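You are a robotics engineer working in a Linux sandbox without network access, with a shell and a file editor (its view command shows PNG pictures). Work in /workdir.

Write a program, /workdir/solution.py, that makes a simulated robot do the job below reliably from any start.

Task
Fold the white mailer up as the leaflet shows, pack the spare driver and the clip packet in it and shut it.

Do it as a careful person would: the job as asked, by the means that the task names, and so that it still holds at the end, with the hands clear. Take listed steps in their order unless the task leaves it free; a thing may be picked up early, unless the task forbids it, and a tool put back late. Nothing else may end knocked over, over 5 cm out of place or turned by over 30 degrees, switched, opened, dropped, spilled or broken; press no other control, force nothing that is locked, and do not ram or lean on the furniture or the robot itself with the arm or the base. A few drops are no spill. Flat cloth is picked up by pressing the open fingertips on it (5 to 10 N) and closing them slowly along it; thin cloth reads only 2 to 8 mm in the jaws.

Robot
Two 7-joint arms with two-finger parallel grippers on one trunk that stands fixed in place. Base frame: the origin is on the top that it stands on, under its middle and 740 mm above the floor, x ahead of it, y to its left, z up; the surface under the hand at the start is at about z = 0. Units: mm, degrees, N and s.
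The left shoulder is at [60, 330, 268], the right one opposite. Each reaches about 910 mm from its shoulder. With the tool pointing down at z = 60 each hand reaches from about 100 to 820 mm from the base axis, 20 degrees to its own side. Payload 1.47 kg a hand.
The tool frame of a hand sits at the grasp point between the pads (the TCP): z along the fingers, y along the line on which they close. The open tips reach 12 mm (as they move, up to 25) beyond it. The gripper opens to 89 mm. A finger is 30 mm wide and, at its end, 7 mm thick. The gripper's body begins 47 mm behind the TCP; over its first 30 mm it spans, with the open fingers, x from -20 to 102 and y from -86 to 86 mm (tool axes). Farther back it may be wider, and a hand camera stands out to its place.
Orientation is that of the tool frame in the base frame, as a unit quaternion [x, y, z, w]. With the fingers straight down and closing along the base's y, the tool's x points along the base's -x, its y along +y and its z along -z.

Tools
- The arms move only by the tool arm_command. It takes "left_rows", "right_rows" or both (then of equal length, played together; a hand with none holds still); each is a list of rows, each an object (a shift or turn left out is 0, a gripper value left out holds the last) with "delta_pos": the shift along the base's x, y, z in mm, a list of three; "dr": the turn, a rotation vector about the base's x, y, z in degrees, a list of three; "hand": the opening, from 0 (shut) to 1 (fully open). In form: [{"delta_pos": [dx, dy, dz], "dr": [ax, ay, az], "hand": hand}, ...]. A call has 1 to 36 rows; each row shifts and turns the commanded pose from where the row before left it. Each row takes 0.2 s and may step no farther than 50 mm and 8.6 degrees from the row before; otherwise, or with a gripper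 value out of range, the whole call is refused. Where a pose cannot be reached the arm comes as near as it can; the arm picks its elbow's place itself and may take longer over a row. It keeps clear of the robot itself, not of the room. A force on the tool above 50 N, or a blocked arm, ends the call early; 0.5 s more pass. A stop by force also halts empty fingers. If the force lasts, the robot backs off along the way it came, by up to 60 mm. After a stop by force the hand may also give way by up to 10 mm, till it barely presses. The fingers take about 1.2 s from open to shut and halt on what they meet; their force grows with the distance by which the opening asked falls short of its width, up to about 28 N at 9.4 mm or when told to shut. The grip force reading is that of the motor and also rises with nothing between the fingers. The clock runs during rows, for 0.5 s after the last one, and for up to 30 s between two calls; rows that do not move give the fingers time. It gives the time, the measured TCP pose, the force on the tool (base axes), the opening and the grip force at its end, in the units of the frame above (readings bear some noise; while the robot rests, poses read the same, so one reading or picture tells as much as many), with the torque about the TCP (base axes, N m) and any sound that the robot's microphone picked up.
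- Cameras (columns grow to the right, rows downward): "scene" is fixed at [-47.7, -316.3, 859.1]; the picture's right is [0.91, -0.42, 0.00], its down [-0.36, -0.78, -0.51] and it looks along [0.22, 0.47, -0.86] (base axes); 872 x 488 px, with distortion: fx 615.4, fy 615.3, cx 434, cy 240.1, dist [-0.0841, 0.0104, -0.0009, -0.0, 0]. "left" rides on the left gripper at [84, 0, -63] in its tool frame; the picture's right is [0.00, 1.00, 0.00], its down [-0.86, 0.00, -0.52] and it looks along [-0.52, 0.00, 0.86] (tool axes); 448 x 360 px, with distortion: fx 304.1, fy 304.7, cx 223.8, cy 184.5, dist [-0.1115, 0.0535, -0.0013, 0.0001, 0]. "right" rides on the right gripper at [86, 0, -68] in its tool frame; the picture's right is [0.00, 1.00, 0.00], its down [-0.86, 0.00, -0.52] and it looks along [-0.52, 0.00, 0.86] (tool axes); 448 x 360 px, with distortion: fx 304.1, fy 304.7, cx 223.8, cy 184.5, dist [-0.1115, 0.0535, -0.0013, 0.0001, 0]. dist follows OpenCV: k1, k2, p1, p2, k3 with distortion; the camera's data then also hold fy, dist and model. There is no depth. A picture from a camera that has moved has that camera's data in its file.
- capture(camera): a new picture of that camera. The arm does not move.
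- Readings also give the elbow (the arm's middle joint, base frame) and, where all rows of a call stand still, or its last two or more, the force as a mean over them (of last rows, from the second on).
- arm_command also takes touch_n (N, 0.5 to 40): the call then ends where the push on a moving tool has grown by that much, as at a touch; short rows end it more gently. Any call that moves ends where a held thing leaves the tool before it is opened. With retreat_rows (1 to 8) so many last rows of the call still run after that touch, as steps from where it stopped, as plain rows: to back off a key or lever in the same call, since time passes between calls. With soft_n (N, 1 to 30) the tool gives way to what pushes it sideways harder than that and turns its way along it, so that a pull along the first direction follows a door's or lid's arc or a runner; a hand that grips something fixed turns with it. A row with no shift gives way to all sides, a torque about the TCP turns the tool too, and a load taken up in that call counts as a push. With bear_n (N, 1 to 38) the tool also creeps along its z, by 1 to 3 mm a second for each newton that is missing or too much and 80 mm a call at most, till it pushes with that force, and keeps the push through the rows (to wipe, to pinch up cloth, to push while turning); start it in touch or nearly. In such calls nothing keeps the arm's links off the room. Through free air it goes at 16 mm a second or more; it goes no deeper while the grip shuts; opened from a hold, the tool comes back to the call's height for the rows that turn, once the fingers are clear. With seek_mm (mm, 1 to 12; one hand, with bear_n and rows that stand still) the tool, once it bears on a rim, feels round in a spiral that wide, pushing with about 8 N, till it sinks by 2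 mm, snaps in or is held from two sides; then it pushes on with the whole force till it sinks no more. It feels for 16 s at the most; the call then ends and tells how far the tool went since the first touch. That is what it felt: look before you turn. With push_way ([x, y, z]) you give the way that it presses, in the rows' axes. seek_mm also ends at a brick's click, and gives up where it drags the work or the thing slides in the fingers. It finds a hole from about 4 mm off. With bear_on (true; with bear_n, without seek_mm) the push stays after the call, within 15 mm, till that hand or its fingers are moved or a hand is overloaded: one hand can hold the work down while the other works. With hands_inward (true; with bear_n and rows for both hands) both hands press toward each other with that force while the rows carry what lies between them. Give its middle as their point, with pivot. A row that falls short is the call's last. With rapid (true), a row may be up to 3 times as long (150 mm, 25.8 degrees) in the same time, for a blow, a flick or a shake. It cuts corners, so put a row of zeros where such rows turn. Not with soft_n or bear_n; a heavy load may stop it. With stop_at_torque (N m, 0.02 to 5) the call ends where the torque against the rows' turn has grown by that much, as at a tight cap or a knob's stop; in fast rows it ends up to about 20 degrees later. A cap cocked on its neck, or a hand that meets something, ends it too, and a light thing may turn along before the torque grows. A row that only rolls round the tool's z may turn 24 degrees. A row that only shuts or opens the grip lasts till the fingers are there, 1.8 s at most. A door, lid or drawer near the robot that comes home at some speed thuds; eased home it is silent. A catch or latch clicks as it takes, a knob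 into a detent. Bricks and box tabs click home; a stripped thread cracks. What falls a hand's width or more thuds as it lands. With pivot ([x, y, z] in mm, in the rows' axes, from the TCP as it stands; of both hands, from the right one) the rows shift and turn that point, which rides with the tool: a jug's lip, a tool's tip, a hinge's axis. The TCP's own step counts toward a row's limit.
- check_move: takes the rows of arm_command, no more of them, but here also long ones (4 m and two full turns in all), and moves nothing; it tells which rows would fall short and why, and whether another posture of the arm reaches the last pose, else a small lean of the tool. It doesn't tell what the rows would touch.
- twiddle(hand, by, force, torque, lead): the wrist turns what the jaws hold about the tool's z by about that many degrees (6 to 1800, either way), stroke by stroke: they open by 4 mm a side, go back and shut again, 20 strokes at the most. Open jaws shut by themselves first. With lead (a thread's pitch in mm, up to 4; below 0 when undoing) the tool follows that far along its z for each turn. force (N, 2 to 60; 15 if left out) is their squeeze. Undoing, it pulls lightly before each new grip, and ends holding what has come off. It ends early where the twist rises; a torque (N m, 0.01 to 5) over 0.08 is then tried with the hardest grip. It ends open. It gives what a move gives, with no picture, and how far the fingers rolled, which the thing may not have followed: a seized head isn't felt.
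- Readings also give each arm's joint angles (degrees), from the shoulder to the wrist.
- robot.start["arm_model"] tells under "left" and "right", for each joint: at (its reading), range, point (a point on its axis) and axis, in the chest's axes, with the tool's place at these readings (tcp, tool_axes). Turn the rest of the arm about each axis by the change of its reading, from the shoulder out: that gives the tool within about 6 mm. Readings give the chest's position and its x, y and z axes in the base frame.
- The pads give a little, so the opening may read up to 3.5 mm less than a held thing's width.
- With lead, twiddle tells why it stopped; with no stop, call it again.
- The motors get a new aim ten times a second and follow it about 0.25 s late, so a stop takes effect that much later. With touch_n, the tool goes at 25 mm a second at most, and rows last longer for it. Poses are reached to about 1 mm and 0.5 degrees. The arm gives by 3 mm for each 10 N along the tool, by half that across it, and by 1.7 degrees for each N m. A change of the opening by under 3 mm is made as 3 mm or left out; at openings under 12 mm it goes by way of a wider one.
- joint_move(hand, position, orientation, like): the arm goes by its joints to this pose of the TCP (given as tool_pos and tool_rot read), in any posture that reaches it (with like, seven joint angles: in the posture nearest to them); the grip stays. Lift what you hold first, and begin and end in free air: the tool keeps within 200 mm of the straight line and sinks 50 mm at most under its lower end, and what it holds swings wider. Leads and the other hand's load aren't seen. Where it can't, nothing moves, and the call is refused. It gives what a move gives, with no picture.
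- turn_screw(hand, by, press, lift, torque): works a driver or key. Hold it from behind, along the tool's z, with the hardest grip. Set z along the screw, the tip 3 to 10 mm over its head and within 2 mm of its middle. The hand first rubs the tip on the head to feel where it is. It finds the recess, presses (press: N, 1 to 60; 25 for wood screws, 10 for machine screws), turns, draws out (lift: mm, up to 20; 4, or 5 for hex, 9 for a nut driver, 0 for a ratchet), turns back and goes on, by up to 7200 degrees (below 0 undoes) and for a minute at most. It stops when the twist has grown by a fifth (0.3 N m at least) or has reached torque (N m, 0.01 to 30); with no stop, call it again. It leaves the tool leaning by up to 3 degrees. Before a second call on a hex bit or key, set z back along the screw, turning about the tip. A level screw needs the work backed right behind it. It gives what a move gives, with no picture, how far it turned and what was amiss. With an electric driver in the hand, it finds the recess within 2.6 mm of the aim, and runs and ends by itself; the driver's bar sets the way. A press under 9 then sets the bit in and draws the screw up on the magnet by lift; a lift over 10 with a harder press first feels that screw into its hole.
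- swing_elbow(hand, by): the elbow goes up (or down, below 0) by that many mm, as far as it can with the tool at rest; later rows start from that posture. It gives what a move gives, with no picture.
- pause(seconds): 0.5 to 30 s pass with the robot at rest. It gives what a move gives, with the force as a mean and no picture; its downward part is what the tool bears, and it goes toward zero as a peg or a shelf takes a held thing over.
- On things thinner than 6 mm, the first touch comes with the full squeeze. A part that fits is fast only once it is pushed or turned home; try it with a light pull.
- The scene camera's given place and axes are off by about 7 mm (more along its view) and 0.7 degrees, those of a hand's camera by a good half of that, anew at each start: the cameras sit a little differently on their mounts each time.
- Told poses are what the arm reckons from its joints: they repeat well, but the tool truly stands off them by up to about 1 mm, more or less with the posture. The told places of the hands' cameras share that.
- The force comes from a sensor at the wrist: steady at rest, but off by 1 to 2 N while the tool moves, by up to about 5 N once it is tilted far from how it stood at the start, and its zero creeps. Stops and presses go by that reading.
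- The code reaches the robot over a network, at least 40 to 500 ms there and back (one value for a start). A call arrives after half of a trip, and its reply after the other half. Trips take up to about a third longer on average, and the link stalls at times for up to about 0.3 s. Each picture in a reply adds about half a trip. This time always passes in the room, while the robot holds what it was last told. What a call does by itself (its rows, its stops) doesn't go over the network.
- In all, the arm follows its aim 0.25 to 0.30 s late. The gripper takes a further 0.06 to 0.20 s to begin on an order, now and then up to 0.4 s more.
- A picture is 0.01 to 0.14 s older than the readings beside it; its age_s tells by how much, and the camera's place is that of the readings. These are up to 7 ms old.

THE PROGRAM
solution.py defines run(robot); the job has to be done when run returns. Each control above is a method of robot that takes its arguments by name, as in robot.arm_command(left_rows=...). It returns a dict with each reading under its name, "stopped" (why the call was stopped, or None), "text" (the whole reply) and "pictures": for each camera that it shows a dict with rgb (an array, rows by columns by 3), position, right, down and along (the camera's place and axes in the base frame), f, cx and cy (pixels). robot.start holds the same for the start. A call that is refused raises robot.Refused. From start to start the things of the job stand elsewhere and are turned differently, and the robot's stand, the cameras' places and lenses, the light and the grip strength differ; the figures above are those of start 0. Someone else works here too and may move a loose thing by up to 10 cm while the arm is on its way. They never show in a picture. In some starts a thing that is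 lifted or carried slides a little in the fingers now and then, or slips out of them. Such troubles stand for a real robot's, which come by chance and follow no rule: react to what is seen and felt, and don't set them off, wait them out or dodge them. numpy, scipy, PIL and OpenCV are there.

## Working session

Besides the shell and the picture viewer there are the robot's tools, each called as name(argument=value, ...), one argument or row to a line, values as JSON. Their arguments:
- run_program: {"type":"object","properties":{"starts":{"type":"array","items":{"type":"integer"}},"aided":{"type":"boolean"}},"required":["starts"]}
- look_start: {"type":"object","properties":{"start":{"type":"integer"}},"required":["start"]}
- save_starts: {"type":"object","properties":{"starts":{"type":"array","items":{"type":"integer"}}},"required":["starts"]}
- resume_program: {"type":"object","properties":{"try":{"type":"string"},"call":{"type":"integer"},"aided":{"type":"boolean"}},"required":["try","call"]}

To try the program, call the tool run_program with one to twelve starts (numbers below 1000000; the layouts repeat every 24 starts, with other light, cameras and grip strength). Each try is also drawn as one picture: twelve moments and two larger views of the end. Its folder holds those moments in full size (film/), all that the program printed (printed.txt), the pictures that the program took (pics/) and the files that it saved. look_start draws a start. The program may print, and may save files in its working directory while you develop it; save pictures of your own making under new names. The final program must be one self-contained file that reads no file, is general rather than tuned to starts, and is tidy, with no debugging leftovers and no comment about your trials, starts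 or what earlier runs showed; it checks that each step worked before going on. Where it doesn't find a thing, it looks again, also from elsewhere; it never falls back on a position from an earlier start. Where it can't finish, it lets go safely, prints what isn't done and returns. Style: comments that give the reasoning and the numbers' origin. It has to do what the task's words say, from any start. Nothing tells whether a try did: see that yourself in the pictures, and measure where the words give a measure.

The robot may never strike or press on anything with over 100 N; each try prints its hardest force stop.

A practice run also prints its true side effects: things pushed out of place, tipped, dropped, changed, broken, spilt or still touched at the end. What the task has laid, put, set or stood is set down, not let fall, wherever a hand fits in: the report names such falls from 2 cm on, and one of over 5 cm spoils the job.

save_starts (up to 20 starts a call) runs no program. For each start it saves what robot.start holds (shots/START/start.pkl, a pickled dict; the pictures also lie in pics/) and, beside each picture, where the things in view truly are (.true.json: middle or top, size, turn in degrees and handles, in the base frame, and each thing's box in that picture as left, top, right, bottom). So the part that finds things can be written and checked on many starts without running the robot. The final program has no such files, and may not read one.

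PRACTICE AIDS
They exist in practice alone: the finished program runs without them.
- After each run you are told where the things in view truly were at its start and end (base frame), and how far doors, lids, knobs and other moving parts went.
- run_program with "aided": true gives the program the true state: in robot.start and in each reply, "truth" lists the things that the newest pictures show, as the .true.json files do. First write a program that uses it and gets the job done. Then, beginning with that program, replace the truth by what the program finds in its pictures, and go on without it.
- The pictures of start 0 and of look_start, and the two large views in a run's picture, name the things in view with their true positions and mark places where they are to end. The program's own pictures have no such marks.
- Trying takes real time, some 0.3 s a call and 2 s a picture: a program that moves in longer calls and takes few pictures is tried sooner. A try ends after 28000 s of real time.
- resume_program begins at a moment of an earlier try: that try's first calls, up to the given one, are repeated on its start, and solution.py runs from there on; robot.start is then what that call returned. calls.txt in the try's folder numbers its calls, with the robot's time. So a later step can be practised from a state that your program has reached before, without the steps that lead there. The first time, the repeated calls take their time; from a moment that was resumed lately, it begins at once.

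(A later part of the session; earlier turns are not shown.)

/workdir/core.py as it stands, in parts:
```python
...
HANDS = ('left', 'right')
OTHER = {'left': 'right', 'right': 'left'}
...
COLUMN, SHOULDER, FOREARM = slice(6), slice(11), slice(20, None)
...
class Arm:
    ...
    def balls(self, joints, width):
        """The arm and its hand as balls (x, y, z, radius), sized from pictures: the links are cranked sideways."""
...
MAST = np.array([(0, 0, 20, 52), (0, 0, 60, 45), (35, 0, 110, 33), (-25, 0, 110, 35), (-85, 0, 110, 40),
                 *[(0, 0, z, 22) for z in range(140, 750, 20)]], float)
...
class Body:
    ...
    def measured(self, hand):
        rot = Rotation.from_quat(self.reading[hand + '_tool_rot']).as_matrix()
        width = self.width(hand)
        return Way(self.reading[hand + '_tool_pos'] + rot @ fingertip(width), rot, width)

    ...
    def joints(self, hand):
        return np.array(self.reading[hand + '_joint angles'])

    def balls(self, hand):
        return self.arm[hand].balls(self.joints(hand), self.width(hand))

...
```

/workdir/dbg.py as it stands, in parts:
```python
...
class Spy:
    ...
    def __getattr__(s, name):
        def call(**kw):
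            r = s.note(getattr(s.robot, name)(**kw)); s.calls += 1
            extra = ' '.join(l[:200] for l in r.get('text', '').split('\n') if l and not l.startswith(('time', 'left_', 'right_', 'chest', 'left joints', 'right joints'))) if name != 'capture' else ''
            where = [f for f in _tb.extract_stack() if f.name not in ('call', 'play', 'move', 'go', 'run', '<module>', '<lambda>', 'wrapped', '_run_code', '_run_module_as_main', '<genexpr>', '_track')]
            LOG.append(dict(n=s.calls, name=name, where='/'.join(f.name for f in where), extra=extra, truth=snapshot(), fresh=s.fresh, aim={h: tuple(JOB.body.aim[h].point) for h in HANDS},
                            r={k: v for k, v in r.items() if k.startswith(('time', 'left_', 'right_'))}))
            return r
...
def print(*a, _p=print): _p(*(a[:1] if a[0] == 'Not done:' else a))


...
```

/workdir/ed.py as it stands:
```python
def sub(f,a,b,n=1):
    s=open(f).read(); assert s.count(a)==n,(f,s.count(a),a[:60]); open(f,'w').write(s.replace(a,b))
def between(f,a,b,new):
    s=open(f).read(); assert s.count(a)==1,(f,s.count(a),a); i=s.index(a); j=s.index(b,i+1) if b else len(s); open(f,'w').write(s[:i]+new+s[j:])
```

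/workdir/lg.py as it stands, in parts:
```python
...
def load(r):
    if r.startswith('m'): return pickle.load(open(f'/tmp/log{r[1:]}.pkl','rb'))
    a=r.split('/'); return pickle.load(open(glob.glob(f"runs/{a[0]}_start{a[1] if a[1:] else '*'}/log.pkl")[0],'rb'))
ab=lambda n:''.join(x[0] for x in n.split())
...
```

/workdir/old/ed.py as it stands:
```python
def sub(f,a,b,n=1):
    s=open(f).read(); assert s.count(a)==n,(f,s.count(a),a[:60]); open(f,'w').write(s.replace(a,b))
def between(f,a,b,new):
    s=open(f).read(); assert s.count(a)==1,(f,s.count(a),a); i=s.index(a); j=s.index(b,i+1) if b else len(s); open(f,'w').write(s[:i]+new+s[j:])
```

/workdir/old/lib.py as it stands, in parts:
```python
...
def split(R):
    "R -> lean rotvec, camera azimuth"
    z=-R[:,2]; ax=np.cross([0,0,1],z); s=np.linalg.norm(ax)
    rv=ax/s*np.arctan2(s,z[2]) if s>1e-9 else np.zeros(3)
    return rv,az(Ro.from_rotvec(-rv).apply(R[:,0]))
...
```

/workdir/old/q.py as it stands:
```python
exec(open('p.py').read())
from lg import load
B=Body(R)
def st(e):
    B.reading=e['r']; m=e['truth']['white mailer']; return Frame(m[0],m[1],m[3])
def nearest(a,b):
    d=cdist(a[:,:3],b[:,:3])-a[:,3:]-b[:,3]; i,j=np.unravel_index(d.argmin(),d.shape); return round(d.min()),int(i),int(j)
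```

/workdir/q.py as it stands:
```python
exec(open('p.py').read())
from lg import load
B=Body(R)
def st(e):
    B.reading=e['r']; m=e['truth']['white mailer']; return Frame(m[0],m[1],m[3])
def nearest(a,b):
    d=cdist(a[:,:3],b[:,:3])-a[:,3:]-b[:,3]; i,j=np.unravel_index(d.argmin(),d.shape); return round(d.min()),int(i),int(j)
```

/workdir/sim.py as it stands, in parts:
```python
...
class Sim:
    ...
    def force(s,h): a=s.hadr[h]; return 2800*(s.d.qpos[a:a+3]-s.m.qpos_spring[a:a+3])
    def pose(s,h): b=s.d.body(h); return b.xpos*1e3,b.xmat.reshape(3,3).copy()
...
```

```bash
cd /workdir && export OMP_NUM_THREADS=1 OPENBLAS_NUM_THREADS=1; cat > ev.py <<'E'
"""ev.py RUN/START... : calls with messages, joints and gaps"""
exec(open('q.py').read())
for r in sys.argv[1:]:
    D=load(r); L=D['log']
    for i,e in enumerate(L):
        if e['extra'] and 'click' not in e['extra'] and 'changed by as much' not in e['extra'] and 'left the tool' not in e['extra']:
            st(e); print(r,e['n'],'/'.join(e['where'].split('/')[-3:]),e['extra'][:150])
            for h in HANDS:
                b=B.balls(h); print('   ',h[0],B.measured(h).point.round(),'f',B.force(h).round(),B.joints(h).round(),'self',nearest(b[SHOULDER],b[FOREARM]),'mast',nearest(b[6:],MAST),'arms',nearest(b,B.balls(OTHER[h])))
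E
python3 ev.py 043/48 043/57 043/64 043/59 | sed 's/\. / /g; s/  */ /g; s/\.\]/]/g'
```

```text
043/48 54 hover/swing/swing stops so far: 1, the hardest at 50 N stopped (left hand): the force on the tool passed its limit at 50 N (the readings are from after the stop); the c
 l [606 -70 412] f [-4 1 1] [ 40 20 -6 68 5 66 100] self (299, 10, 0) mast (162, 3, 17) arms (354, 9, 9)
 r [ 290 -530 320] f [ 0 -0 -0] [-41 -34 -0 130 0 84 -41] self (189, 10, 0) mast (160, 3, 16) arms (354, 9, 9)
043/48 55 hover/swing/swing stops so far: 2, the hardest at 50 N stopped (left hand): the force on the tool passed its limit at 50 N (the readings are from after the stop); the c
 l [609 -33 411] f [-2 -0 0] [38 16 -6 74 4 64 92] self (293, 10, 0) mast (165, 3, 17) arms (358, 9, 9)
 r [ 290 -530 320] f [ 0 -0 -0] [-41 -34 -0 130 0 84 -41] self (189, 10, 0) mast (160, 3, 16) arms (358, 9, 9)
043/48 56 hover/swing/swing stops so far: 3, the hardest at 50 N stopped (left hand): the force on the tool passed its limit at 50 N (the readings are from after the stop); the c
 l [613 32 413] f [-2 -0 0] [34 11 -7 80 4 65 80] self (287, 10, 0) mast (168, 3, 17) arms (361, 9, 9)
 r [ 290 -530 320] f [ 0 -0 -0] [-41 -34 -0 130 0 84 -41] self (189, 10, 0) mast (160, 3, 16) arms (361, 9, 9)
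043/48 57 hover/swing/swing stops so far: 3, the hardest at 50 N
 l [231 162 283] f [ 0 -0 -0] [ 45 -48 -1 144 -0 85 45] self (153, 5, 14) mast (191, 1, 11) arms (284, 42, 9)
 r [ 290 -530 320] f [ 0 -0 -0] [-41 -34 -0 130 0 84 -41] self (189, 10, 0) mast (160, 3, 16) arms (284, 9, 42)
043/48 58 glances/hover/grip stops so far: 3, the hardest at 50 N
 l [231 161 290] f [0 0 0] [ 45 -48 -1 144 -0 85 45] self (151, 5, 11) mast (191, 1, 11) arms (277, 42, 9)
 r [ 290 -530 320] f [ 0 0 -0] [-41 -34 -0 130 0 84 -41] self (189, 10, 0) mast (160, 3, 16) arms (277, 9, 42)
043/48 60 hover/swing/swing stops so far: 3, the hardest at 50 N
 l [290 530 319] f [-0 0 0] [-42 -34 0 130 0 84 -41] self (189, 10, 0) mast (161, 3, 16) arms (336, 9, 9)
 r [ 290 -530 320] f [ 0 -0 -0] [-41 -34 -0 130 0 83 -41] self (189, 10, 0) mast (160, 3, 16) arms (336, 9, 9)
043/48 61 hover/swing/swing stops so far: 3, the hardest at 50 N
 l [290 530 319] f [0 0 0] [-41 -34 0 130 0 84 -41] self (189, 10, 0) mast (161, 3, 16) arms (361, 9, 8)
 r [ 370 -300 290] f [ 0 -0 -0] [ 5 -33 0 135 0 78 6] self (178, 10, 0) mast (166, 2, 14) arms (361, 8, 9)
043/48 63 hover/swing/swing stops so far: 3, the hardest at 50 N
 l [290 530 320] f [0 0 0] [-41 -34 0 130 0 84 -41] self (189, 10, 0) mast (160, 3, 16) arms (336, 9, 9)
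 r [ 290 -531 320] f [ 0 -0 -0] [-41 -34 0 130 0 83 -41] self (189, 10, 0) mast (160, 3, 16) arms (336, 9, 9)
043/48 64 hover/swing/swing stops so far: 3, the hardest at 50 N
 l [231 162 289] f [-0 0 -0] [ 46 -48 -1 144 -0 85 45] self (150, 5, 11) mast (192, 1, 11) arms (277, 42, 9)
 r [ 290 -530 320] f [ 0 -0 -0] [-41 -34 0 130 0 83 -41] self (189, 10, 0) mast (160, 3, 16) arms (277, 9, 42)
043/48 66 draw_blank/hover/grip stops so far: 3, the hardest at 50 N
 l [231 162 277] f [-0 0 -0] [ 46 -48 -1 144 -0 85 45] self (156, 10, 0) mast (192, 1, 11) arms (307, 44, 9)
 r [ 290 -530 320] f [ 0 -0 -0] [-41 -34 0 130 0 83 -41] self (189, 10, 0) mast (160, 3, 16) arms (307, 9, 44)
043/48 67 hover/swing/swing stops so far: 3, the hardest at 50 N
 l [347 177 270] f [-0 0 0] [ 26 -31 2 135 0 75 123] self (176, 10, 0) mast (172, 1, 11) arms (375, 7, 9)
 r [ 290 -530 320] f [ 0 -0 -0] [-41 -34 0 130 0 83 -41] self (189, 10, 0) mast (160, 3, 16) arms (375, 9, 7)
043/48 68 draw_blank/hover/grip stops so far: 3, the hardest at 50 N
 l [347 177 270] f [0 0 0] [ 26 -31 2 135 0 75 123] self (176, 10, 0) mast (172, 1, 11) arms (375, 7, 9)
 r [ 290 -530 308] f [ 0 -0 0] [-41 -34 0 130 0 83 -41] self (189, 10, 0) mast (160, 3, 16) arms (375, 9, 7)
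043/48 69 hover/swing/swing stops so far: 3, the hardest at 50 N
 l [347 177 270] f [0 0 0] [ 26 -31 2 135 0 75 123] self (176, 10, 0) mast (172, 1, 11) arms (81, 37, 47)
 r [205 124 269] f [ 0 0 -0] [ 44 -16 32 127 -8 51 -135] self (163, 9, 0) mast (30, 19, 23) arms (81, 47, 37)
043/48 70 fetch/draw_blank/hold stops so far: 3, the hardest at 50 N
 l [347 177 270] f [0 0 0] [ 26 -31 2 135 0 75 123] self (176, 10, 0) mast (172, 1, 11) arms (90, 35, 23)
 r [205 124 16] f [ 1 -0 0] [ 44 17 30 137 -67 23 -83] self (141, 9, 0) mast (31, 40, 2) arms (90, 23, 35)
043/48 71 fetch/draw_blank/hold stops so far: 3, the hardest at 50 N
 l [347 177 270] f [-0 0 0] [ 26 -31 2 135 0 75 123] self (176, 10, 0) mast (172, 1, 11) arms (88, 35, 23)
 r [205 124 8] f [ 0 -1 3] [ 44 19 28 136 -70 23 -80] self (144, 9, 0) mast (35, 40, 2) arms (88, 23, 35)
043/48 72 draw_blank/hold/push stops so far: 3, the hardest at 50 N
 l [347 177 270] f [-0 0 0] [ 26 -31 2 135 0 75 123] self (176, 10, 0) mast (172, 1, 11) arms (88, 35, 23)
 r [205 125 8] f [-1 -6 17] [ 44 19 28 136 -70 23 -80] self (144, 9, 0) mast (35, 40, 2) arms (88, 23, 35)
043/48 73 draw_blank/hold/push stops so far: 3, the hardest at 50 N
 l [347 177 270] f [0 0 0] [ 26 -31 2 135 0 75 123] self (176, 10, 0) mast (172, 1, 11) arms (88, 35, 23)
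 r [205 125 7] f [-1 -7 18] [ 44 19 28 136 -70 23 -80] self (145, 9, 0) mast (35, 40, 2) arms (88, 23, 35)
043/48 74 draw_blank/hold/press stops so far: 3, the hardest at 50 N
 l [347 177 270] f [ 0 0 -0] [ 26 -31 2 135 0 75 123] self (176, 10, 0) mast (172, 1, 11) arms (88, 35, 23)
 r [205 125 7] f [-2 -6 22] [ 44 19 28 136 -71 23 -80] self (144, 9, 0) mast (35, 40, 2) arms (88, 23, 35)
043/48 75 draw_blank/hold/press stops so far: 3, the hardest at 50 N
 l [347 177 270] f [0 0 0] [ 26 -31 2 135 0 75 123] self (176, 10, 0) mast (172, 1, 11) arms (88, 35, 23)
 r [205 125 7] f [-3 -3 22] [ 44 19 28 136 -71 22 -79] self (145, 9, 0) mast (35, 40, 2) arms (88, 23, 35)
043/48 76 draw_blank/hold/press stops so far: 3, the hardest at 50 N
 l [347 177 270] f [0 0 0] [ 26 -31 2 135 0 75 123] self (176, 10, 0) mast (172, 1, 11) arms (88, 35, 23)
 r [205 125 7] f [-3 -4 25] [ 44 19 28 136 -71 22 -79] self (145, 9, 0) mast (35, 40, 2) arms (88, 23, 35)
043/48 78 fetch/draw_blank/pry stops so far: 3, the hardest at 50 N
 l [348 179 10] f [0 0 0] [ 23 -3 5 160 -1 23 124] self (106, 10, 0) mast (170, 1, 11) arms (56, 25, 23)
 r [205 125 7] f [-4 -4 25] [ 44 19 28 136 -71 22 -79] self (145, 9, 0) mast (35, 40, 2) arms (56, 23, 25)
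043/48 79 draw_blank/pry/catch_edge stops so far: 3, the hardest at 50 N
 l [348 178 1] f [0 0 0] [ 23 -1 5 160 -2 20 124] self (105, 10, 0) mast (170, 1, 11) arms (58, 25, 23)
 r [205 125 7] f [-3 -4 25] [ 44 19 28 136 -71 22 -79] self (145, 9, 0) mast (35, 40, 2) arms (58, 23, 25)
043/48 80 pry/catch_edge/push stops so far: 3, the hardest at 50 N
 l [348 178 0] f [-1 1 5] [ 23 -1 5 160 -2 20 124] self (106, 10, 0) mast (170, 1, 11) arms (58, 25, 23)
 r [205 125 7] f [-3 -4 25] [ 44 19 28 136 -71 22 -79] self (145, 9, 0) mast (35, 40, 2) arms (58, 23, 25)
043/48 81 draw_blank/pry/catch_edge stops so far: 3, the hardest at 50 N
 l [342 178 0] f [2 0 4] [ 23 -2 6 161 -2 19 126] self (101, 10, 0) mast (170, 1, 11) arms (57, 25, 23)
 r [205 125 7] f [-3 -4 25] [ 44 19 28 136 -71 22 -79] self (145, 9, 0) mast (35, 40, 2) arms (57, 23, 25)
043/48 82 pry/catch_edge/push stops so far: 3, the hardest at 50 N
 l [341 177 0] f [2 1 4] [ 23 -2 6 161 -2 19 126] self (101, 10, 0) mast (170, 1, 11) arms (56, 25, 23)
 r [205 125 7] f [-3 -4 25] [ 44 19 28 136 -71 22 -79] self (145, 9, 0) mast (35, 40, 2) arms (56, 23, 25)
043/48 83 pry/catch_edge/push stops so far: 3, the hardest at 50 N
 l [340 177 0] f [2 0 4] [ 23 -2 6 161 -2 19 126] self (101, 10, 0) mast (170, 1, 11) arms (57, 25, 23)
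 r [205 125 7] f [-3 -4 25] [ 44 19 28 136 -71 22 -79] self (145, 9, 0) mast (35, 40, 2) arms (57, 23, 25)
043/48 84 pry/catch_edge/push stops so far: 3, the hardest at 50 N
 l [339 177 1] f [6 2 3] [ 23 -2 6 162 -2 19 126] self (100, 10, 0) mast (170, 1, 11) arms (57, 25, 23)
 r [205 125 7] f [-3 -4 25] [ 44 19 28 136 -71 22 -79] self (145, 9, 0) mast (35, 40, 2) arms (57, 23, 25)
043/48 85 pry/catch_edge/press stops so far: 3, the hardest at 50 N
 l [339 177 1] f [9 3 1] [ 23 -2 6 162 -2 19 127] self (99, 10, 0) mast (170, 1, 11) arms (57, 25, 23)
 r [205 125 7] f [-3 -4 25] [ 44 19 28 136 -71 22 -79] self (145, 9, 0) mast (35, 40, 2) arms (57, 23, 25)
043/48 86 pry/catch_edge/press stops so far: 3, the hardest at 50 N
 l [338 177 1] f [11 2 0] [ 23 -3 6 162 -2 19 127] self (98, 10, 0) mast (170, 1, 11) arms (57, 25, 23)
 r [205 125 7] f [-3 -4 25] [ 44 19 28 136 -71 22 -79] self (145, 9, 0) mast (35, 40, 2) arms (57, 23, 25)
043/48 87 pry/catch_edge/press stops so far: 3, the hardest at 50 N
 l [338 177 1] f [12 4 0] [ 23 -3 6 162 -2 18 127] self (97, 10, 0) mast (170, 1, 11) arms (58, 25, 23)
 r [205 125 7] f [-4 -4 25] [ 44 19 28 136 -71 22 -79] self (145, 9, 0) mast (35, 40, 2) arms (58, 23, 25)
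043/48 88 fetch/draw_blank/pry stops so far: 3, the hardest at 50 N
 l [313 176 46] f [10 7 10] [ 28 -17 5 165 0 30 128] self (90, 10, 0) mast (173, 1, 11) arms (47, 26, 23)
 r [205 125 7] f [-4 -4 25] [ 44 19 28 136 -71 22 -79] self (145, 9, 0) mast (35, 40, 2) arms (47, 23, 26)
043/48 89 fetch/draw_blank/pry stops so far: 3, the hardest at 50 N
 l [346 179 60] f [0 0 0] [ 26 -14 3 159 0 34 124] self (111, 10, 0) mast (172, 1, 11) arms (60, 25, 23)
 r [205 125 7] f [-4 -4 25] [ 44 19 28 136 -71 22 -79] self (145, 9, 0) mast (35, 40, 2) arms (60, 23, 25)
043/48 90 fetch/draw_blank/take_flap stops so far: 3, the hardest at 50 N
 l [302 175 9] f [0 0 0] [ 27 -7 6 166 3 21 126] self (87, 10, 0) mast (173, 1, 11) arms (43, 35, 41)
 r [205 125 7] f [-4 -4 25] [ 44 19 28 136 -71 22 -79] self (145, 9, 0) mast (35, 40, 2) arms (43, 41, 35)
043/48 91 fetch/draw_blank/take_flap stops so far: 3, the hardest at 50 N
 l [277 172 30] f [3 0 1] [ 30 -18 8 169 5 29 128] self (76, 10, 0) mast (175, 1, 11) arms (23, 37, 47)
 r [205 125 7] f [-4 -3 25] [ 44 19 28 136 -71 22 -79] self (145, 9, 0) mast (35, 40, 2) arms (23, 47, 37)
043/48 92 take_flap/pinch/grip stops so far: 3, the hardest at 50 N
 l [276 171 30] f [-1 -2 3] [ 30 -18 8 169 6 29 128] self (76, 10, 0) mast (175, 1, 11) arms (23, 37, 47)
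 r [205 125 7] f [-4 -3 25] [ 44 19 28 136 -71 22 -79] self (145, 9, 0) mast (35, 40, 2) arms (23, 47, 37)
043/48 93 fetch/draw_blank stops so far: 3, the hardest at 50 N
 l [276 171 34] f [-0 -4 -2] [ 30 -20 8 169 6 31 128] self (76, 10, 0) mast (175, 1, 11) arms (24, 37, 47)
 r [205 125 8] f [-4 -4 25] [ 44 19 28 136 -71 22 -79] self (144, 9, 0) mast (35, 40, 2) arms (24, 47, 37)
043/48 94 park/hover/rise stops so far: 3, the hardest at 50 N
 l [277 172 35] f [0 0 1] [ 30 -20 8 169 5 31 128] self (76, 10, 0) mast (175, 1, 11) arms (21, 25, 41)
 r [206 120 270] f [ 0 -0 -1] [ 43 -18 33 128 -6 50 -137] self (160, 9, 0) mast (30, 19, 23) arms (21, 41, 25)
043/48 95 hover/swing/swing stops so far: 3, the hardest at 50 N
 l [277 172 35] f [0 0 1] [ 30 -20 8 169 5 31 128] self (76, 10, 0) mast (175, 1, 11) arms (345, 25, 9)
 r [ 290 -531 308] f [ 0 -0 -0] [-41 -34 0 130 -0 84 -41] self (189, 10, 0) mast (160, 3, 16) arms (345, 9, 25)
043/48 96 park/hover/grip stops so far: 3, the hardest at 50 N
 l [277 172 35] f [0 0 1] [ 30 -20 8 169 5 31 128] self (76, 10, 0) mast (175, 1, 11) arms (345, 25, 9)
 r [ 290 -530 320] f [ 0 -0 0] [-41 -34 0 130 -0 84 -41] self (189, 10, 0) mast (160, 3, 16) arms (345, 9, 25)
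043/48 97 fetch/draw_blank stops so far: 3, the hardest at 50 N
 l [359 0 35] f [-0 1 1] [ 33 12 15 133 -5 35 141] self (170, 10, 0) mast (166, 3, 17) arms (255, 25, 8)
 r [ 290 -530 320] f [ 0 -0 -0] [-41 -34 0 130 -0 84 -41] self (189, 10, 0) mast (160, 3, 16) arms (255, 8, 25)
043/48 98 fetch/draw_blank stops so far: 3, the hardest at 50 N
 l [388 1 35] f [0 0 0] [ 32 15 13 129 -6 36 139] self (181, 10, 0) mast (164, 3, 17) arms (269, 25, 8)
 r [ 290 -530 320] f [ 0 -0 -0] [-41 -34 0 130 -0 84 -41] self (189, 10, 0) mast (160, 3, 16) arms (269, 8, 25)
043/48 99 park/hover/rise stops so far: 3, the hardest at 50 N
 l [387 1 270] f [ 0 1 -0] [ 30 -3 14 109 1 74 134] self (226, 10, 0) mast (175, 1, 11) arms (275, 35, 8)
 r [ 290 -530 320] f [ 0 -0 0] [-41 -34 0 130 -0 84 -41] self (189, 10, 0) mast (160, 3, 16) arms (275, 8, 35)
043/48 100 hover/swing/swing stops so far: 3, the hardest at 50 N
 l [290 530 307] f [0 0 0] [-41 -34 0 130 0 84 -41] self (189, 10, 0) mast (160, 3, 16) arms (336, 9, 9)
 r [ 290 -530 320] f [ 0 -0 -0] [-41 -34 0 130 -0 84 -41] self (189, 10, 0) mast (160, 3, 16) arms (336, 9, 9)
043/48 101 park/hover/grip stops so far: 3, the hardest at 50 N
 l [290 530 320] f [0 0 0] [-41 -34 0 130 0 84 -41] self (189, 10, 0) mast (160, 3, 16) arms (336, 9, 9)
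 r [ 290 -530 320] f [ 0 0 -0] [-41 -34 0 130 -0 84 -41] self (189, 10, 0) mast (160, 3, 16) arms (336, 9, 9)
043/48 102 hover/swing/swing stops so far: 3, the hardest at 50 N
 l [290 530 320] f [0 0 0] [-41 -34 0 130 0 84 -41] self (189, 10, 0) mast (160, 3, 16) arms (209, 8, 35)
 r [315 0 290] f [ 0 -0 0] [ 51 -12 2 117 0 75 52] self (218, 10, 0) mast (184, 14, 27) arms (209, 35, 8)
043/48 104 draw_blank/hover/grip stops so far: 3, the hardest at 50 N
 l [290 530 320] f [0 0 0] [-41 -34 0 130 0 84 -41] self (189, 10, 0) mast (160, 3, 16) arms (215, 8, 35)
 r [315 0 281] f [ 0 -0 0] [ 51 -12 2 117 0 75 52] self (218, 10, 0) mast (184, 14, 27) arms (215, 35, 8)
043/48 105 hover/swing/swing stops so far: 3, the hardest at 50 N
 l [290 530 320] f [0 0 0] [-41 -34 0 130 0 84 -41] self (189, 10, 0) mast (160, 3, 16) arms (236, 8, 46)
 r [369 2 270] f [ 0 -0 0] [ 52 -5 -5 112 -0 73 -42] self (234, 10, 0) mast (201, 1, 11) arms (236, 46, 8)
043/48 106 draw_blank/hover/grip stops so far: 3, the hardest at 50 N
 l [290 530 308] f [0 0 0] [-41 -34 0 130 0 84 -41] self (189, 10, 0) mast (160, 3, 16) arms (237, 8, 46)
 r [369 2 270] f [ 0 -0 0] [ 52 -5 -5 112 -0 73 -42] self (234, 10, 0) mast (201, 1, 11) arms (237, 46, 8)
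043/48 107 hover/swing/swing stops so far: 3, the hardest at 50 N
 l [240 154 220] f [-0 1 0] [ 62 -32 2 144 -18 84 -76] self (152, 10, 0) mast (117, 19, 22) arms (68, 37, 35)
 r [369 2 270] f [ 0 -0 -0] [ 52 -5 -5 112 -0 73 -42] self (234, 10, 0) mast (201, 1, 11) arms (68, 35, 37)
043/48 108 hover/swing/swing stops so far: 3, the hardest at 50 N
 l [273 42 270] f [-1 -0 1] [ 83 -34 -13 140 -31 69 -98] self (176, 10, 0) mast (107, 40, 15) arms (31, 34, 35)
 r [369 2 270] f [ 0 0 -0] [ 52 -5 -5 112 -0 73 -42] self (234, 10, 0) mast (201, 1, 11) arms (31, 35, 34)
043/48 109 fetch/draw_blank/hold stops so far: 3, the hardest at 50 N
 l [273 42 17] f [-1 -0 1] [ 72 -1 -15 157 -60 22 -68] self (130, 10, 0) mast (66, 40, 2) arms (39, 23, 35)
 r [369 2 270] f [ 0 -0 -0] [ 52 -5 -5 112 -0 73 -42] self (234, 10, 0) mast (201, 1, 11) arms (39, 35, 23)
043/48 110 fetch/draw_blank/hold stops so far: 3, the hardest at 50 N
 l [273 42 9] f [-1 1 7] [ 72 1 -15 156 -62 20 -65] self (132, 10, 0) mast (68, 40, 2) arms (36, 23, 34)
 r [369 2 270] f [ 0 0 -0] [ 52 -5 -5 112 -0 73 -42] self (234, 10, 0) mast (201, 1, 11) arms (36, 34, 23)
043/48 111 draw_blank/hold/push stops so far: 3, the hardest at 50 N
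< truncated lines 158-1611 >
... 2) arms (49, 44, 37)
043/57 320 fold_side/sink stops so far: 3, the hardest at 50 N
 l [307 79 21] f [-1 1 15] [ 46 -3 6 160 -83 23 -50] self (105, 10, 0) mast (107, 40, 2) arms (50, 37, 44)
 r [285 -80 16] f [-1 -1 6] [ 45 -4 4 161 -18 19 -114] self (104, 10, 0) mast (108, 40, 2) arms (50, 44, 37)
043/57 321 fold_side/sink stops so far: 3, the hardest at 50 N
 l [307 79 20] f [-2 3 23] [ 46 -3 6 160 -83 23 -50] self (105, 10, 0) mast (107, 40, 2) arms (49, 37, 44)
 r [286 -80 16] f [-1 -1 6] [ 45 -4 4 161 -18 19 -114] self (104, 10, 0) mast (108, 40, 2) arms (49, 44, 37)
043/57 322 fold_side/sink stops so far: 3, the hardest at 50 N
 l [307 79 19] f [-4 6 30] [ 46 -3 6 160 -83 22 -51] self (105, 10, 0) mast (107, 40, 2) arms (49, 37, 44)
 r [286 -80 16] f [-1 -1 6] [ 45 -4 4 161 -18 19 -114] self (104, 10, 0) mast (108, 40, 2) arms (49, 44, 37)
043/57 323 fold_side/sink stops so far: 3, the hardest at 50 N
 l [307 79 19] f [-3 7 36] [ 45 -3 6 160 -82 22 -51] self (106, 10, 0) mast (107, 40, 2) arms (49, 37, 44)
 r [286 -80 16] f [-1 -1 5] [ 45 -4 4 161 -18 19 -114] self (104, 10, 0) mast (108, 40, 2) arms (49, 44, 37)
043/57 324 fold_side/wait stops so far: 3, the hardest at 50 N
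 l [307 78 18] f [-3 7 36] [ 45 -2 5 160 -82 22 -52] self (106, 10, 0) mast (108, 40, 2) arms (49, 37, 44)
 r [286 -80 16] f [-2 -1 6] [ 45 -4 4 161 -18 19 -114] self (104, 10, 0) mast (108, 40, 2) arms (49, 44, 37)
043/57 325 fold_side stops so far: 3, the hardest at 50 N
 l [305 80 19] f [ 2 -4 4] [ 45 -3 6 160 -81 22 -52] self (105, 10, 0) mast (106, 40, 2) arms (48, 37, 44)
 r [286 -80 16] f [-2 -0 6] [ 45 -4 4 161 -19 18 -114] self (104, 10, 0) mast (107, 40, 2) arms (48, 44, 37)
043/57 326 fold_side/grip stops so far: 3, the hardest at 50 N
 l [305 80 19] f [ 2 -3 4] [ 45 -3 6 160 -81 22 -52] self (105, 10, 0) mast (106, 40, 2) arms (49, 37, 44)
 r [286 -80 16] f [-2 1 4] [ 45 -4 4 161 -19 18 -114] self (104, 10, 0) mast (107, 40, 2) arms (49, 44, 37)
043/57 327 fold_side/sink stops so far: 3, the hardest at 50 N
 l [305 80 19] f [-2 3 16] [ 45 -3 6 160 -80 22 -53] self (105, 10, 0) mast (106, 40, 2) arms (50, 37, 44)
 r [286 -80 16] f [-0 1 4] [ 45 -4 4 161 -18 19 -114] self (104, 10, 0) mast (108, 40, 2) arms (50, 44, 37)
043/57 328 fold_side/sink stops so far: 3, the hardest at 50 N
 l [305 80 19] f [-2 3 21] [ 45 -3 6 160 -80 22 -53] self (105, 10, 0) mast (106, 40, 2) arms (49, 37, 44)
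 r [286 -80 16] f [-1 1 5] [ 45 -4 4 161 -18 19 -114] self (104, 10, 0) mast (108, 40, 2) arms (49, 44, 37)
043/57 329 fold_side/sink stops so far: 3, the hardest at 50 N
 l [305 80 18] f [-3 4 29] [ 45 -3 6 160 -81 22 -53] self (105, 10, 0) mast (106, 40, 2) arms (50, 37, 44)
 r [286 -80 16] f [-1 1 5] [ 45 -4 4 161 -18 19 -114] self (104, 10, 0) mast (108, 40, 2) arms (50, 44, 37)
043/57 330 fold_side/sink stops so far: 3, the hardest at 50 N
 l [305 80 18] f [-5 8 39] [ 45 -3 6 160 -81 22 -52] self (105, 10, 0) mast (106, 40, 2) arms (49, 37, 44)
 r [285 -80 16] f [-1 1 4] [ 45 -4 4 161 -18 19 -114] self (104, 10, 0) mast (108, 40, 2) arms (49, 44, 37)
043/57 331 fold_side/wait stops so far: 3, the hardest at 50 N
 l [305 80 18] f [-4 7 38] [ 45 -3 6 160 -81 22 -52] self (105, 10, 0) mast (106, 40, 2) arms (49, 37, 44)
 r [286 -80 16] f [-1 0 4] [ 45 -4 4 161 -18 19 -114] self (104, 10, 0) mast (108, 40, 2) arms (49, 44, 37)
043/57 332 fold_side stops so far: 3, the hardest at 50 N
 l [304 80 18] f [ 2 -4 4] [ 45 -3 6 160 -81 22 -52] self (104, 10, 0) mast (105, 40, 2) arms (49, 37, 44)
 r [285 -80 16] f [-2 1 4] [ 45 -4 4 161 -19 18 -114] self (104, 10, 0) mast (107, 40, 2) arms (49, 44, 37)
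043/57 333 fold_side/grip stops so far: 3, the hardest at 50 N
 l [303 80 20] f [1 1 5] [ 45 -3 6 160 -80 22 -54] self (104, 10, 0) mast (105, 40, 2) arms (41, 35, 42)
 r [285 -80 16] f [-1 1 4] [ 45 -4 4 161 -18 18 -114] self (104, 10, 0) mast (108, 40, 2) arms (41, 42, 35)
043/57 334 fold_side stops so far: 3, the hardest at 50 N
 l [270 80 110] f [0 0 1] [ 66 -21 -16 154 -8 46 -124] self (140, 10, 0) mast (140, 40, 2) arms (46, 35, 44)
 r [285 -80 16] f [-1 1 4] [ 45 -4 4 161 -18 18 -114] self (104, 10, 0) mast (108, 40, 2) arms (46, 44, 35)
043/57 335 recover/let_go/grip stops so far: 3, the hardest at 50 N
 l [270 80 112] f [-0 -0 1] [ 66 -21 -16 154 -8 47 -124] self (141, 10, 0) mast (141, 40, 2) arms (41, 35, 44)
 r [285 -80 16] f [-1 1 4] [ 45 -4 4 161 -18 18 -114] self (104, 10, 0) mast (108, 40, 2) arms (41, 44, 35)
043/57 336 recover/let_go stops so far: 3, the hardest at 50 N
 l [270 80 158] f [ 0 -1 1] [ 66 -26 -15 149 -8 56 -124] self (151, 10, 0) mast (149, 40, 11) arms (47, 35, 28)
 r [286 -80 16] f [-1 1 4] [ 45 -4 4 161 -18 18 -114] self (104, 10, 0) mast (108, 40, 2) arms (47, 28, 35)
043/57 337 recover/let_go/rise stops so far: 3, the hardest at 50 N
 l [270 80 270] f [ 0 -0 2] [ 66 -31 -12 134 -6 76 -124] self (189, 10, 0) mast (149, 40, 17) arms (60, 35, 27)
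 r [286 -80 16] f [-1 1 4] [ 45 -4 4 161 -18 18 -114] self (104, 10, 0) mast (108, 40, 2) arms (60, 27, 35)
043/57 338 let_go/rise/grip stops so far: 3, the hardest at 50 N
 l [270 80 270] f [ 0 -0 1] [ 66 -31 -12 134 -6 76 -124] self (189, 10, 0) mast (150, 40, 17) arms (60, 35, 27)
 r [285 -80 15] f [-1 -1 -1] [ 45 -4 4 161 -18 18 -114] self (103, 10, 0) mast (107, 40, 2) arms (60, 27, 35)
043/57 339 recover/let_go/rise stops so far: 3, the hardest at 50 N
 l [270 80 270] f [ 0 -0 1] [ 66 -31 -12 134 -6 76 -124] self (189, 10, 0) mast (150, 40, 17) arms (24, 35, 42)
 r [284 -82 271] f [-1 -0 -1] [ 50 -34 2 138 -6 71 -126] self (169, 10, 0) mast (150, 40, 16) arms (24, 42, 35)
043/57 340 hover/swing/swing stops so far: 3, the hardest at 50 N
 l [290 530 311] f [ 0 -0 1] [-41 -34 0 130 0 84 -41] self (189, 10, 0) mast (160, 3, 16) arms (240, 9, 46)
 r [284 -82 270] f [-1 -0 -2] [ 50 -33 2 138 -6 71 -126] self (170, 10, 0) mast (150, 40, 16) arms (240, 46, 9)
043/57 341 park/hover/grip stops so far: 3, the hardest at 50 N
 l [290 530 320] f [ 0 -0 1] [-41 -34 0 130 0 84 -41] self (189, 10, 0) mast (160, 3, 16) arms (240, 9, 46)
 r [284 -82 270] f [-1 -0 -2] [ 50 -33 2 138 -6 71 -126] self (170, 10, 0) mast (150, 40, 16) arms (240, 46, 9)
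043/57 342 hover/swing/swing stops so far: 3, the hardest at 50 N
 l [290 530 320] f [ 0 -0 1] [-41 -34 0 130 0 84 -41] self (189, 10, 0) mast (160, 3, 16) arms (336, 9, 9)
 r [ 289 -531 307] f [-1 -0 -1] [-41 -34 -0 130 0 84 -41] self (189, 10, 0) mast (160, 3, 16) arms (336, 9, 9)
043/57 343 park/hover/grip stops so far: 3, the hardest at 50 N
 l [290 530 320] f [ 0 -0 1] [-41 -34 0 130 0 84 -41] self (189, 10, 0) mast (160, 3, 16) arms (336, 9, 9)
 r [ 290 -530 320] f [-1 0 -1] [-41 -34 0 130 0 84 -41] self (189, 10, 0) mast (160, 3, 16) arms (336, 9, 9)
043/57 344 hover/swing/swing stops so far: 3, the hardest at 50 N
 l [290 530 320] f [ 0 -0 1] [-41 -34 0 130 0 84 -41] self (189, 10, 0) mast (160, 3, 16) arms (318, 7, 35)
 r [445 -1 290] f [-1 -0 -2] [32 5 9 98 -1 76 41] self (250, 10, 0) mast (172, 3, 17) arms (318, 35, 7)
043/57 346 sighted/hover/grip stops so far: 3, the hardest at 50 N
 l [290 530 320] f [ 0 -0 1] [-41 -34 0 130 0 84 -41] self (189, 10, 0) mast (160, 3, 16) arms (324, 9, 47)
 r [445 -0 278] f [-1 -0 -1] [32 5 9 98 -1 76 41] self (250, 10, 0) mast (172, 3, 17) arms (324, 47, 9)
043/57 347 hover/swing/swing stops so far: 3, the hardest at 50 N
 l [290 530 320] f [ 0 -0 1] [-41 -34 0 130 0 84 -41] self (189, 10, 0) mast (160, 3, 16) arms (316, 9, 47)
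 r [ 281 -150 269] f [-1 -0 -1] [ 36 -39 2 140 2 79 128] self (163, 10, 0) mast (180, 1, 11) arms (316, 47, 9)
043/57 349 hold_front/pin/hold stops so far: 3, the hardest at 50 N
 l [290 530 320] f [ 0 -0 1] [-41 -34 0 130 0 84 -41] self (189, 10, 0) mast (160, 3, 16) arms (333, 9, 26)
 r [ 281 -150 11] f [-1 0 -1] [ 35 -10 5 166 2 24 128] self (87, 10, 0) mast (179, 1, 11) arms (333, 26, 9)
043/57 350 hold_front/pin/hold stops so far: 3, the hardest at 50 N
 l [290 530 320] f [ 0 -0 1] [-41 -34 0 130 0 84 -41] self (189, 10, 0) mast (160, 3, 16) arms (334, 9, 26)
 r [ 281 -150 3] f [-3 -2 5] [ 35 -8 5 166 2 21 128] self (86, 10, 0) mast (179, 1, 11) arms (334, 26, 9)
043/57 351 pin/hold/push stops so far: 3, the hardest at 50 N
 l [290 530 320] f [ 0 -0 1] [-41 -34 0 130 0 84 -41] self (189, 10, 0) mast (160, 3, 16) arms (335, 9, 26)
 r [ 281 -150 3] f [-5 -4 17] [ 35 -7 5 166 2 21 127] self (87, 10, 0) mast (179, 1, 11) arms (335, 26, 9)
043/57 352 pin/hold/press stops so far: 3, the hardest at 50 N
 l [290 530 320] f [ 0 -0 1] [-41 -34 0 130 0 84 -41] self (189, 10, 0) mast (160, 3, 16) arms (335, 9, 26)
 r [ 281 -150 3] f [-5 -3 21] [ 35 -7 5 166 3 21 127] self (86, 10, 0) mast (179, 1, 11) arms (335, 26, 9)
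043/57 353 pin/hold/press stops so far: 3, the hardest at 50 N
 l [290 530 320] f [ 0 -0 1] [-41 -34 0 130 0 84 -41] self (189, 10, 0) mast (160, 3, 16) arms (335, 9, 26)
 r [ 281 -150 3] f [-4 -2 22] [ 35 -8 5 166 3 21 127] self (86, 10, 0) mast (179, 1, 11) arms (335, 26, 9)
043/57 354 pin/hold/press stops so far: 3, the hardest at 50 N
 l [290 530 320] f [ 0 -0 1] [-41 -34 0 130 0 84 -41] self (189, 10, 0) mast (160, 3, 16) arms (335, 9, 26)
 r [ 281 -150 3] f [-3 -1 21] [ 35 -8 5 167 3 21 127] self (86, 10, 0) mast (179, 1, 11) arms (335, 26, 9)
043/57 355 sighted/hover/grip stops so far: 3, the hardest at 50 N
 l [290 530 311] f [ 0 -0 1] [-41 -34 0 130 0 84 -41] self (189, 10, 0) mast (160, 3, 16) arms (335, 9, 26)
 r [ 281 -150 3] f [-3 -0 21] [ 35 -8 5 167 3 21 127] self (85, 10, 0) mast (179, 1, 11) arms (335, 26, 9)
043/57 356 hover/swing/swing stops so far: 3, the hardest at 50 N
 l [216 51 270] f [-0 -0 1] [ 22 -48 23 145 30 72 123] self (129, 9, 0) mast (133, 29, 15) arms (149, 38, 27)
 r [ 281 -150 3] f [-3 -1 21] [ 35 -8 5 167 3 21 127] self (85, 10, 0) mast (179, 1, 11) arms (149, 27, 38)
043/57 358 hold_ears/hold_front/take_wall stops so far: 3, the hardest at 50 N
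 l [217 52 80] f [ 0 -0 1] [ 26 -29 36 166 47 33 112] self (51, 9, 0) mast (96, 29, 2) arms (135, 38, 47)
 r [ 281 -150 3] f [-3 -1 21] [ 35 -8 5 167 3 21 127] self (85, 10, 0) mast (179, 1, 11) arms (135, 47, 38)
043/57 360 let_go/grip stops so far: 3, the hardest at 50 N
 l [220 51 75] f [-0 0 1] [ 27 -26 37 166 49 29 110] self (48, 9, 0) mast (90, 29, 2) arms (134, 38, 47)
 r [ 281 -150 3] f [-2 -0 1] [ 34 -8 5 167 2 21 127] self (85, 10, 0) mast (179, 1, 11) arms (134, 47, 38)
043/57 361 let_go stops so far: 3, the hardest at 50 N
 l [219 63 119] f [-0 -0 1] [ 26 -39 33 166 44 43 114] self (57, 9, 0) mast (110, 28, 2) arms (140, 38, 47)
 r [ 281 -150 3] f [-2 0 1] [ 34 -8 5 167 2 21 127] self (85, 10, 0) mast (179, 1, 11) arms (140, 47, 38)
043/57 362 let_go/rise stops so far: 3, the hardest at 50 N
 l [219 63 269] f [ 0 -0 1] [ 21 -51 23 148 30 72 120] self (123, 9, 0) mast (134, 29, 15) arms (159, 38, 27)
 r [ 281 -150 3] f [-1 -0 1] [ 34 -8 5 167 2 21 127] self (85, 10, 0) mast (179, 1, 11) arms (159, 27, 38)
043/57 363 let_go/rise stops so far: 3, the hardest at 50 N
 l [219 63 269] f [-0 -0 1] [ 21 -51 23 148 30 72 120] self (123, 9, 0) mast (133, 29, 15) arms (138, 47, 47)
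 r [ 281 -150 269] f [-1 -0 -2] [ 35 -39 3 140 2 79 127] self (162, 10, 0) mast (179, 1, 11) arms (138, 47, 47)
043/57 364 hover/swing/swing stops so far: 3, the hardest at 50 N
 l [290 530 315] f [ 0 -0 1] [-41 -34 0 130 0 84 -41] self (188, 10, 0) mast (160, 3, 16) arms (316, 9, 47)
 r [ 281 -150 270] f [-2 -0 -1] [ 35 -39 3 140 2 79 127] self (163, 10, 0) mast (179, 1, 11) arms (316, 47, 9)
043/57 365 park/hover/grip stops so far: 3, the hardest at 50 N
 l [290 530 319] f [-0 -0 1] [-41 -34 0 130 0 84 -41] self (189, 10, 0) mast (160, 3, 16) arms (316, 9, 47)
 r [ 281 -150 270] f [-2 -0 -1] [ 35 -39 3 140 2 79 127] self (163, 10, 0) mast (179, 1, 11) arms (316, 47, 9)
043/57 366 hover/swing/swing stops so far: 3, the hardest at 50 N
 l [290 530 319] f [ 0 -0 1] [-41 -34 0 130 0 84 -41] self (189, 10, 0) mast (160, 3, 16) arms (336, 9, 9)
 r [ 290 -530 308] f [-1 -0 -1] [-41 -34 0 130 0 84 -41] self (189, 10, 0) mast (160, 3, 16) arms (336, 9, 9)
043/57 367 park/hover/grip stops so far: 3, the hardest at 50 N
 l [290 530 319] f [ 0 -0 1] [-41 -34 0 130 0 84 -41] self (189, 10, 0) mast (160, 3, 16) arms (336, 9, 9)
 r [ 290 -530 320] f [-1 0 -1] [-41 -34 0 130 0 84 -41] self (189, 10, 0) mast (160, 3, 16) arms (336, 9, 9)
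043/64 27 shift/pick/travel right hand out of reach, approached as far as the arm can: row 2 (row 2: the arm would meet the other arm; short by 30.0 mm and 0.0 degrees)
 l [290 530 320] f [0 0 0] [-41 -34 0 130 0 84 -41] self (189, 10, 0) mast (160, 3, 16) arms (-9, 7, 42)
 r [233 307 231] f [-0 -0 0] [ 71 28 2 80 8 60 144] self (281, 10, 0) mast (93, 12, 25) arms (-9, 42, 7)
043/64 30 hover/swing/swing stops so far: 1, the hardest at 57 N stopped (right hand): the force on the tool passed its limit at 57 N (the readings are from after the stop); the 
 l [290 530 320] f [ 0 -0 0] [-41 -34 0 130 0 84 -41] self (189, 10, 0) mast (160, 3, 16) arms (364, 9, 9)
 r [609 -8 444] f [-2 -1 1] [36 10 -8 79 4 62 74] self (288, 10, 0) mast (170, 3, 17) arms (364, 9, 9)
043/64 31 hover/swing/swing stops so far: 2, the hardest at 57 N stopped (right hand): the force on the tool passed its limit at 50 N (the readings are from after the stop); the 
 l [290 530 320] f [-0 0 -0] [-41 -34 0 130 0 83 -41] self (189, 10, 0) mast (160, 3, 16) arms (368, 9, 9)
 r [608 -49 442] f [-0 -1 0] [35 6 -8 84 1 61 68] self (282, 10, 0) mast (173, 3, 17) arms (368, 9, 9)
043/64 32 hover/swing/swing stops so far: 3, the hardest at 57 N stopped (right hand): the force on the tool passed its limit at 50 N (the readings are from after the stop); the 
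 l [290 530 320] f [ 0 -0 0] [-41 -34 0 130 0 83 -41] self (189, 10, 0) mast (160, 3, 16) arms (372, 9, 9)
 r [ 605 -139 434] f [-0 -1 0] [ 30 -1 -10 92 -2 62 57] self (272, 10, 0) mast (175, 1, 11) arms (372, 9, 9)
043/64 33 hover/swing/swing stops so far: 3, the hardest at 57 N
 l [290 530 320] f [-0 -0 0] [-41 -34 0 130 0 83 -41] self (189, 10, 0) mast (160, 3, 16) arms (335, 9, 9)
 r [ 290 -530 320] f [0 0 0] [-41 -34 -0 131 0 83 -41] self (188, 10, 0) mast (160, 3, 16) arms (335, 9, 9)
043/59 29 shift/pick/travel left hand out of reach, approached as far as the arm can: row 6 (row 6: the arm would meet the robot's body; short by 35.0 mm and 0.0 degrees)
 l [ 12 225 96] f [-0 0 0] [107 -20 4 160 3 80 0] self (60, 2, 11) mast (11, 21, 13) arms (219, 23, 9)
 r [ 290 -530 320] f [-0 -0 -0] [-41 -34 0 130 -0 84 -41] self (189, 10, 0) mast (160, 3, 16) arms (219, 9, 23)
043/59 31 recover/let_go left hand out of reach, approached as far as the arm can: row 1 (row 1: the arm would meet the robot's body; short by 9.0 mm and 0.0 degrees)
 l [ 11 222 99] f [-0 0 0] [107 -20 4 160 3 80 0] self (64, 2, 11) mast (11, 21, 13) arms (219, 23, 9)
 r [ 290 -530 320] f [-0 -0 0] [-41 -34 0 130 -0 84 -41] self (189, 10, 0) mast (160, 3, 16) arms (219, 9, 23)
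```

```bash
cd /workdir && export OMP_NUM_THREADS=1 OPENBLAS_NUM_THREADS=1; python3 - <<'E'
from ed import *
sub('dbg.py',"('time', 'left_',","('stops so far', 'time', 'left_',")
sub('lg.py',"""    a=r.split('/'); return pickle.load(open(glob.glob(f"runs/{a[0]}_start{a[1] if a[1:] else '*'}/log.pkl")[0],'rb'))""",
"""    a=r.split('/'); D=pickle.load(open(glob.glob(f"runs/{a[0]}_start{a[1] if a[1:] else '*'}/log.pkl")[0],'rb'))
    for e in D['log']: e['extra']=re.sub(r'stops so far.*? N ?|; the commanded pose.*','',e['extra'])
    return D""")
E
python3 - <<'E' | head -40
exec(open('q.py').read())
import glob
A={'mast':[], 'arms':[], 'self':[]}
for p in sorted(glob.glob('runs/04[03]_start*/log.pkl')):
    r=p[5:8]+'/'+p.split('start')[1].split('/')[0]; D=load(r); m={k:(999,) for k in A}
    for e in D['log']:
        if 'left_tool_pos' not in e['r']: continue
        st(e); b={h:B.balls(h) for h in HANDS}; bad='would meet' in e['extra']
        for k,v in [('arms',nearest(*b.values()))]+[('mast',nearest(b[h][6:],MAST)) for h in HANDS]+[('self',nearest(b[h][SHOULDER],b[h][FOREARM])) for h in HANDS]:
            m[k]=min(m[k],(*v,r,e['n'],'REF' if bad else ''))
    for k in A: A[k].append(m[k])
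    if D['marks']:
        T=np.array(D['marks'][0][2]['table']); xs=np.arange(200,800); print(r,[int(max(x for x in xs if (T[:,:2]@(x,y)+T[:,2]).max()<0)) for y in (-250,0,250)],end=' ')
print()
for k in A: print(k,sorted(A[k])[:9])
E
```

```text
040/24 [629, 593, 524] 040/25 [568, 629, 629] 040/26 [621, 579, 519] 040/29 [629, 625, 523] 040/31 [544, 623, 629] 040/32 [628, 625, 622] 040/35 [508, 559, 611] 040/45 [629, 629, 551] 043/48 [629, 589, 512] 043/49 [565, 629, 629] 043/55 [526, 597, 599] 043/56 [628, 625, 622] 043/57 [619, 558, 493] 043/59 [509, 560, 611] 043/64 [629, 625, 622] 043/69 [629, 629, 551] 
mast [(9, 31, 2, '043/57', 138, ''), (11, 21, 13, '043/59', 29, 'REF'), (22, 21, 11, '043/55', 47, ''), (24, 21, 10, '040/25', 52, ''), (30, 19, 23, '043/48', 69, ''), (34, 21, 10, '043/49', 53, ''), (35, 40, 1, '040/35', 32, ''), (37, 19, 22, '043/69', 88, ''), (51, 31, 2, '043/56', 113, '')]
arms [(-10, 7, 34, '040/31', 28, ''), (-9, 7, 42, '043/64', 27, 'REF'), (0, 25, 42, '040/45', 112, 'REF'), (0, 31, 7, '040/29', 24, ''), (1, 25, 28, '040/35', 190, ''), (1, 25, 28, '043/57', 193, ''), (1, 28, 25, '043/49', 172, ''), (1, 28, 25, '043/56', 171, ''), (1, 36, 25, '040/32', 101, '')]
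self [(22, 9, 0, '040/35', 236, ''), (22, 9, 0, '043/49', 120, ''), (22, 9, 0, '043/55', 150, ''), (24, 9, 0, '043/48', 148, ''), (27, 9, 0, '043/56', 112, ''), (27, 9, 0, '043/57', 228, ''), (28, 9, 0, '043/69', 131, ''), (30, 6, 2, '040/25', 29, ''), (32, 5, 2, '040/32', 50, '')]Traceback (most recent call last):
  File "<stdin>", line 2, in <module>
  File "/workdir/ed.py", line 2, in sub
    s=open(f).read(); assert s.count(a)==n,(f,s.count(a),a[:60]); open(f,'w').write(s.replace(a,b))
                             ^^^^^^^^^^^^^
AssertionError: ('dbg.py', 2, "('time', 'left_',")
```

```bash
cd /workdir && export OMP_NUM_THREADS=1 OPENBLAS_NUM_THREADS=1; python3 - <<'E'
from ed import *
sub('dbg.py',"l.startswith(('time', 'left_',","l.startswith(('stops so far', 'time', 'left_',")
sub('lg.py',"""    a=r.split('/'); return pickle.load(open(glob.glob(f"runs/{a[0]}_start{a[1] if a[1:] else '*'}/log.pkl")[0],'rb'))""",
"""    a=r.split('/'); D=pickle.load(open(glob.glob(f"runs/{a[0]}_start{a[1] if a[1:] else '*'}/log.pkl")[0],'rb'))
    for e in D['log']: e['extra']=re.sub(r'stops so far.*? N ?|; the commanded pose.*','',e['extra'])
    return D""")
E
python3 lg.py 043/69 308:324 l | cut -c1-150 | head -20; echo;  python3 lg.py 043/56 294:308 r | cut -c1-150| head -20
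```

```text
308 fold_side/grip L(-128 -13 87)f(0 0 0)w30 low=46 liw=28 
309 fold_side L(-130 -14 136)f(0 0 0)w30 wm=304 -2 1 -90 0 
310 L(-77 23 31)f(5 -2 7)w16 lbe=90 low=90 lwt=38 liw=131 
311 fold_side/grip L(-80 23 29)f(2 -1 4)w12 lwt=50 liw=126 
312 fold_side/sink L(-80 23 29)f(-2 -2 12)w11 lwt=53 liw=124 
313 L(-80 23 26)f(-2 -2 11)w10 lfe=90 lwt=56 
314 L(-80 23 23)f(-2 0 10)w10 lwt=58 liw=121 
315 L(-81 23 21)f(-4 -1 15)w9 
316 L(-80 23 20)f(-5 -4 21)w9 lwt=61 liw=119 
317 L(-81 23 19)f(-5 -4 28)w10 lwt=68 liw=112 
318 L(-81 23 18)f(-6 -5 34)w10 
319 L(-80 22 18)f(-6 -3 37)w10 lwt=70 liw=110 
320 fold_side/wait L(-80 21 17)f(-5 -2 36)w10 
321 fold_side L(-81 21 18)f(5 1 3)w10 
322 fold_side/grip L(-81 21 18)f(2 1 7)w9 
323 fold_side/sink L(-81 21 18)f(-1 0 13)w9 
324 L(-81 21 18)f(-2 -2 22)w9 

294 fold_side/sink R(80 21 28)f(1 0 9)w10 riw=122 rwt=57 
295 R(80 22 25)f(1 1 8)w9 rwt=59 
296 R(81 22 22)f(0 1 8)w9 riw=120 
297 R(81 22 21)f(1 0 12)w9 
298 R(81 22 20)f(3 -1 20)w9 riw=116 rwt=63 
299 R(80 22 19)f(6 -3 27)w9 riw=112 rwt=68 
300 R(80 21 18)f(5 -4 33)w10 
301 R(80 21 18)f(6 -4 36)w10 riw=110 rwt=70 
302 fold_side/wait R(80 21 17)f(0 -2 30)w9 riw=106 rwt=74 
303 fold_side R(80 20 17)f(-5 3 0)w10 wm=304 -1 2 -90 1 riw=87 rwt=93 heard: click
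304 fold_side/grip R(80 20 18)f(0 3 1)w40 
305 fold_side R(79 -15 110)f(0 1 0)w40 fw=91 
306 rise/grip R(81 -14 110)f(0 0 0)w40 lbe=87 
307 fold_side/rise R(81 -14 110)f(0 0 0)w40 
308 swing/swing R(81 -14 110)f(0 1 0)w40 
```

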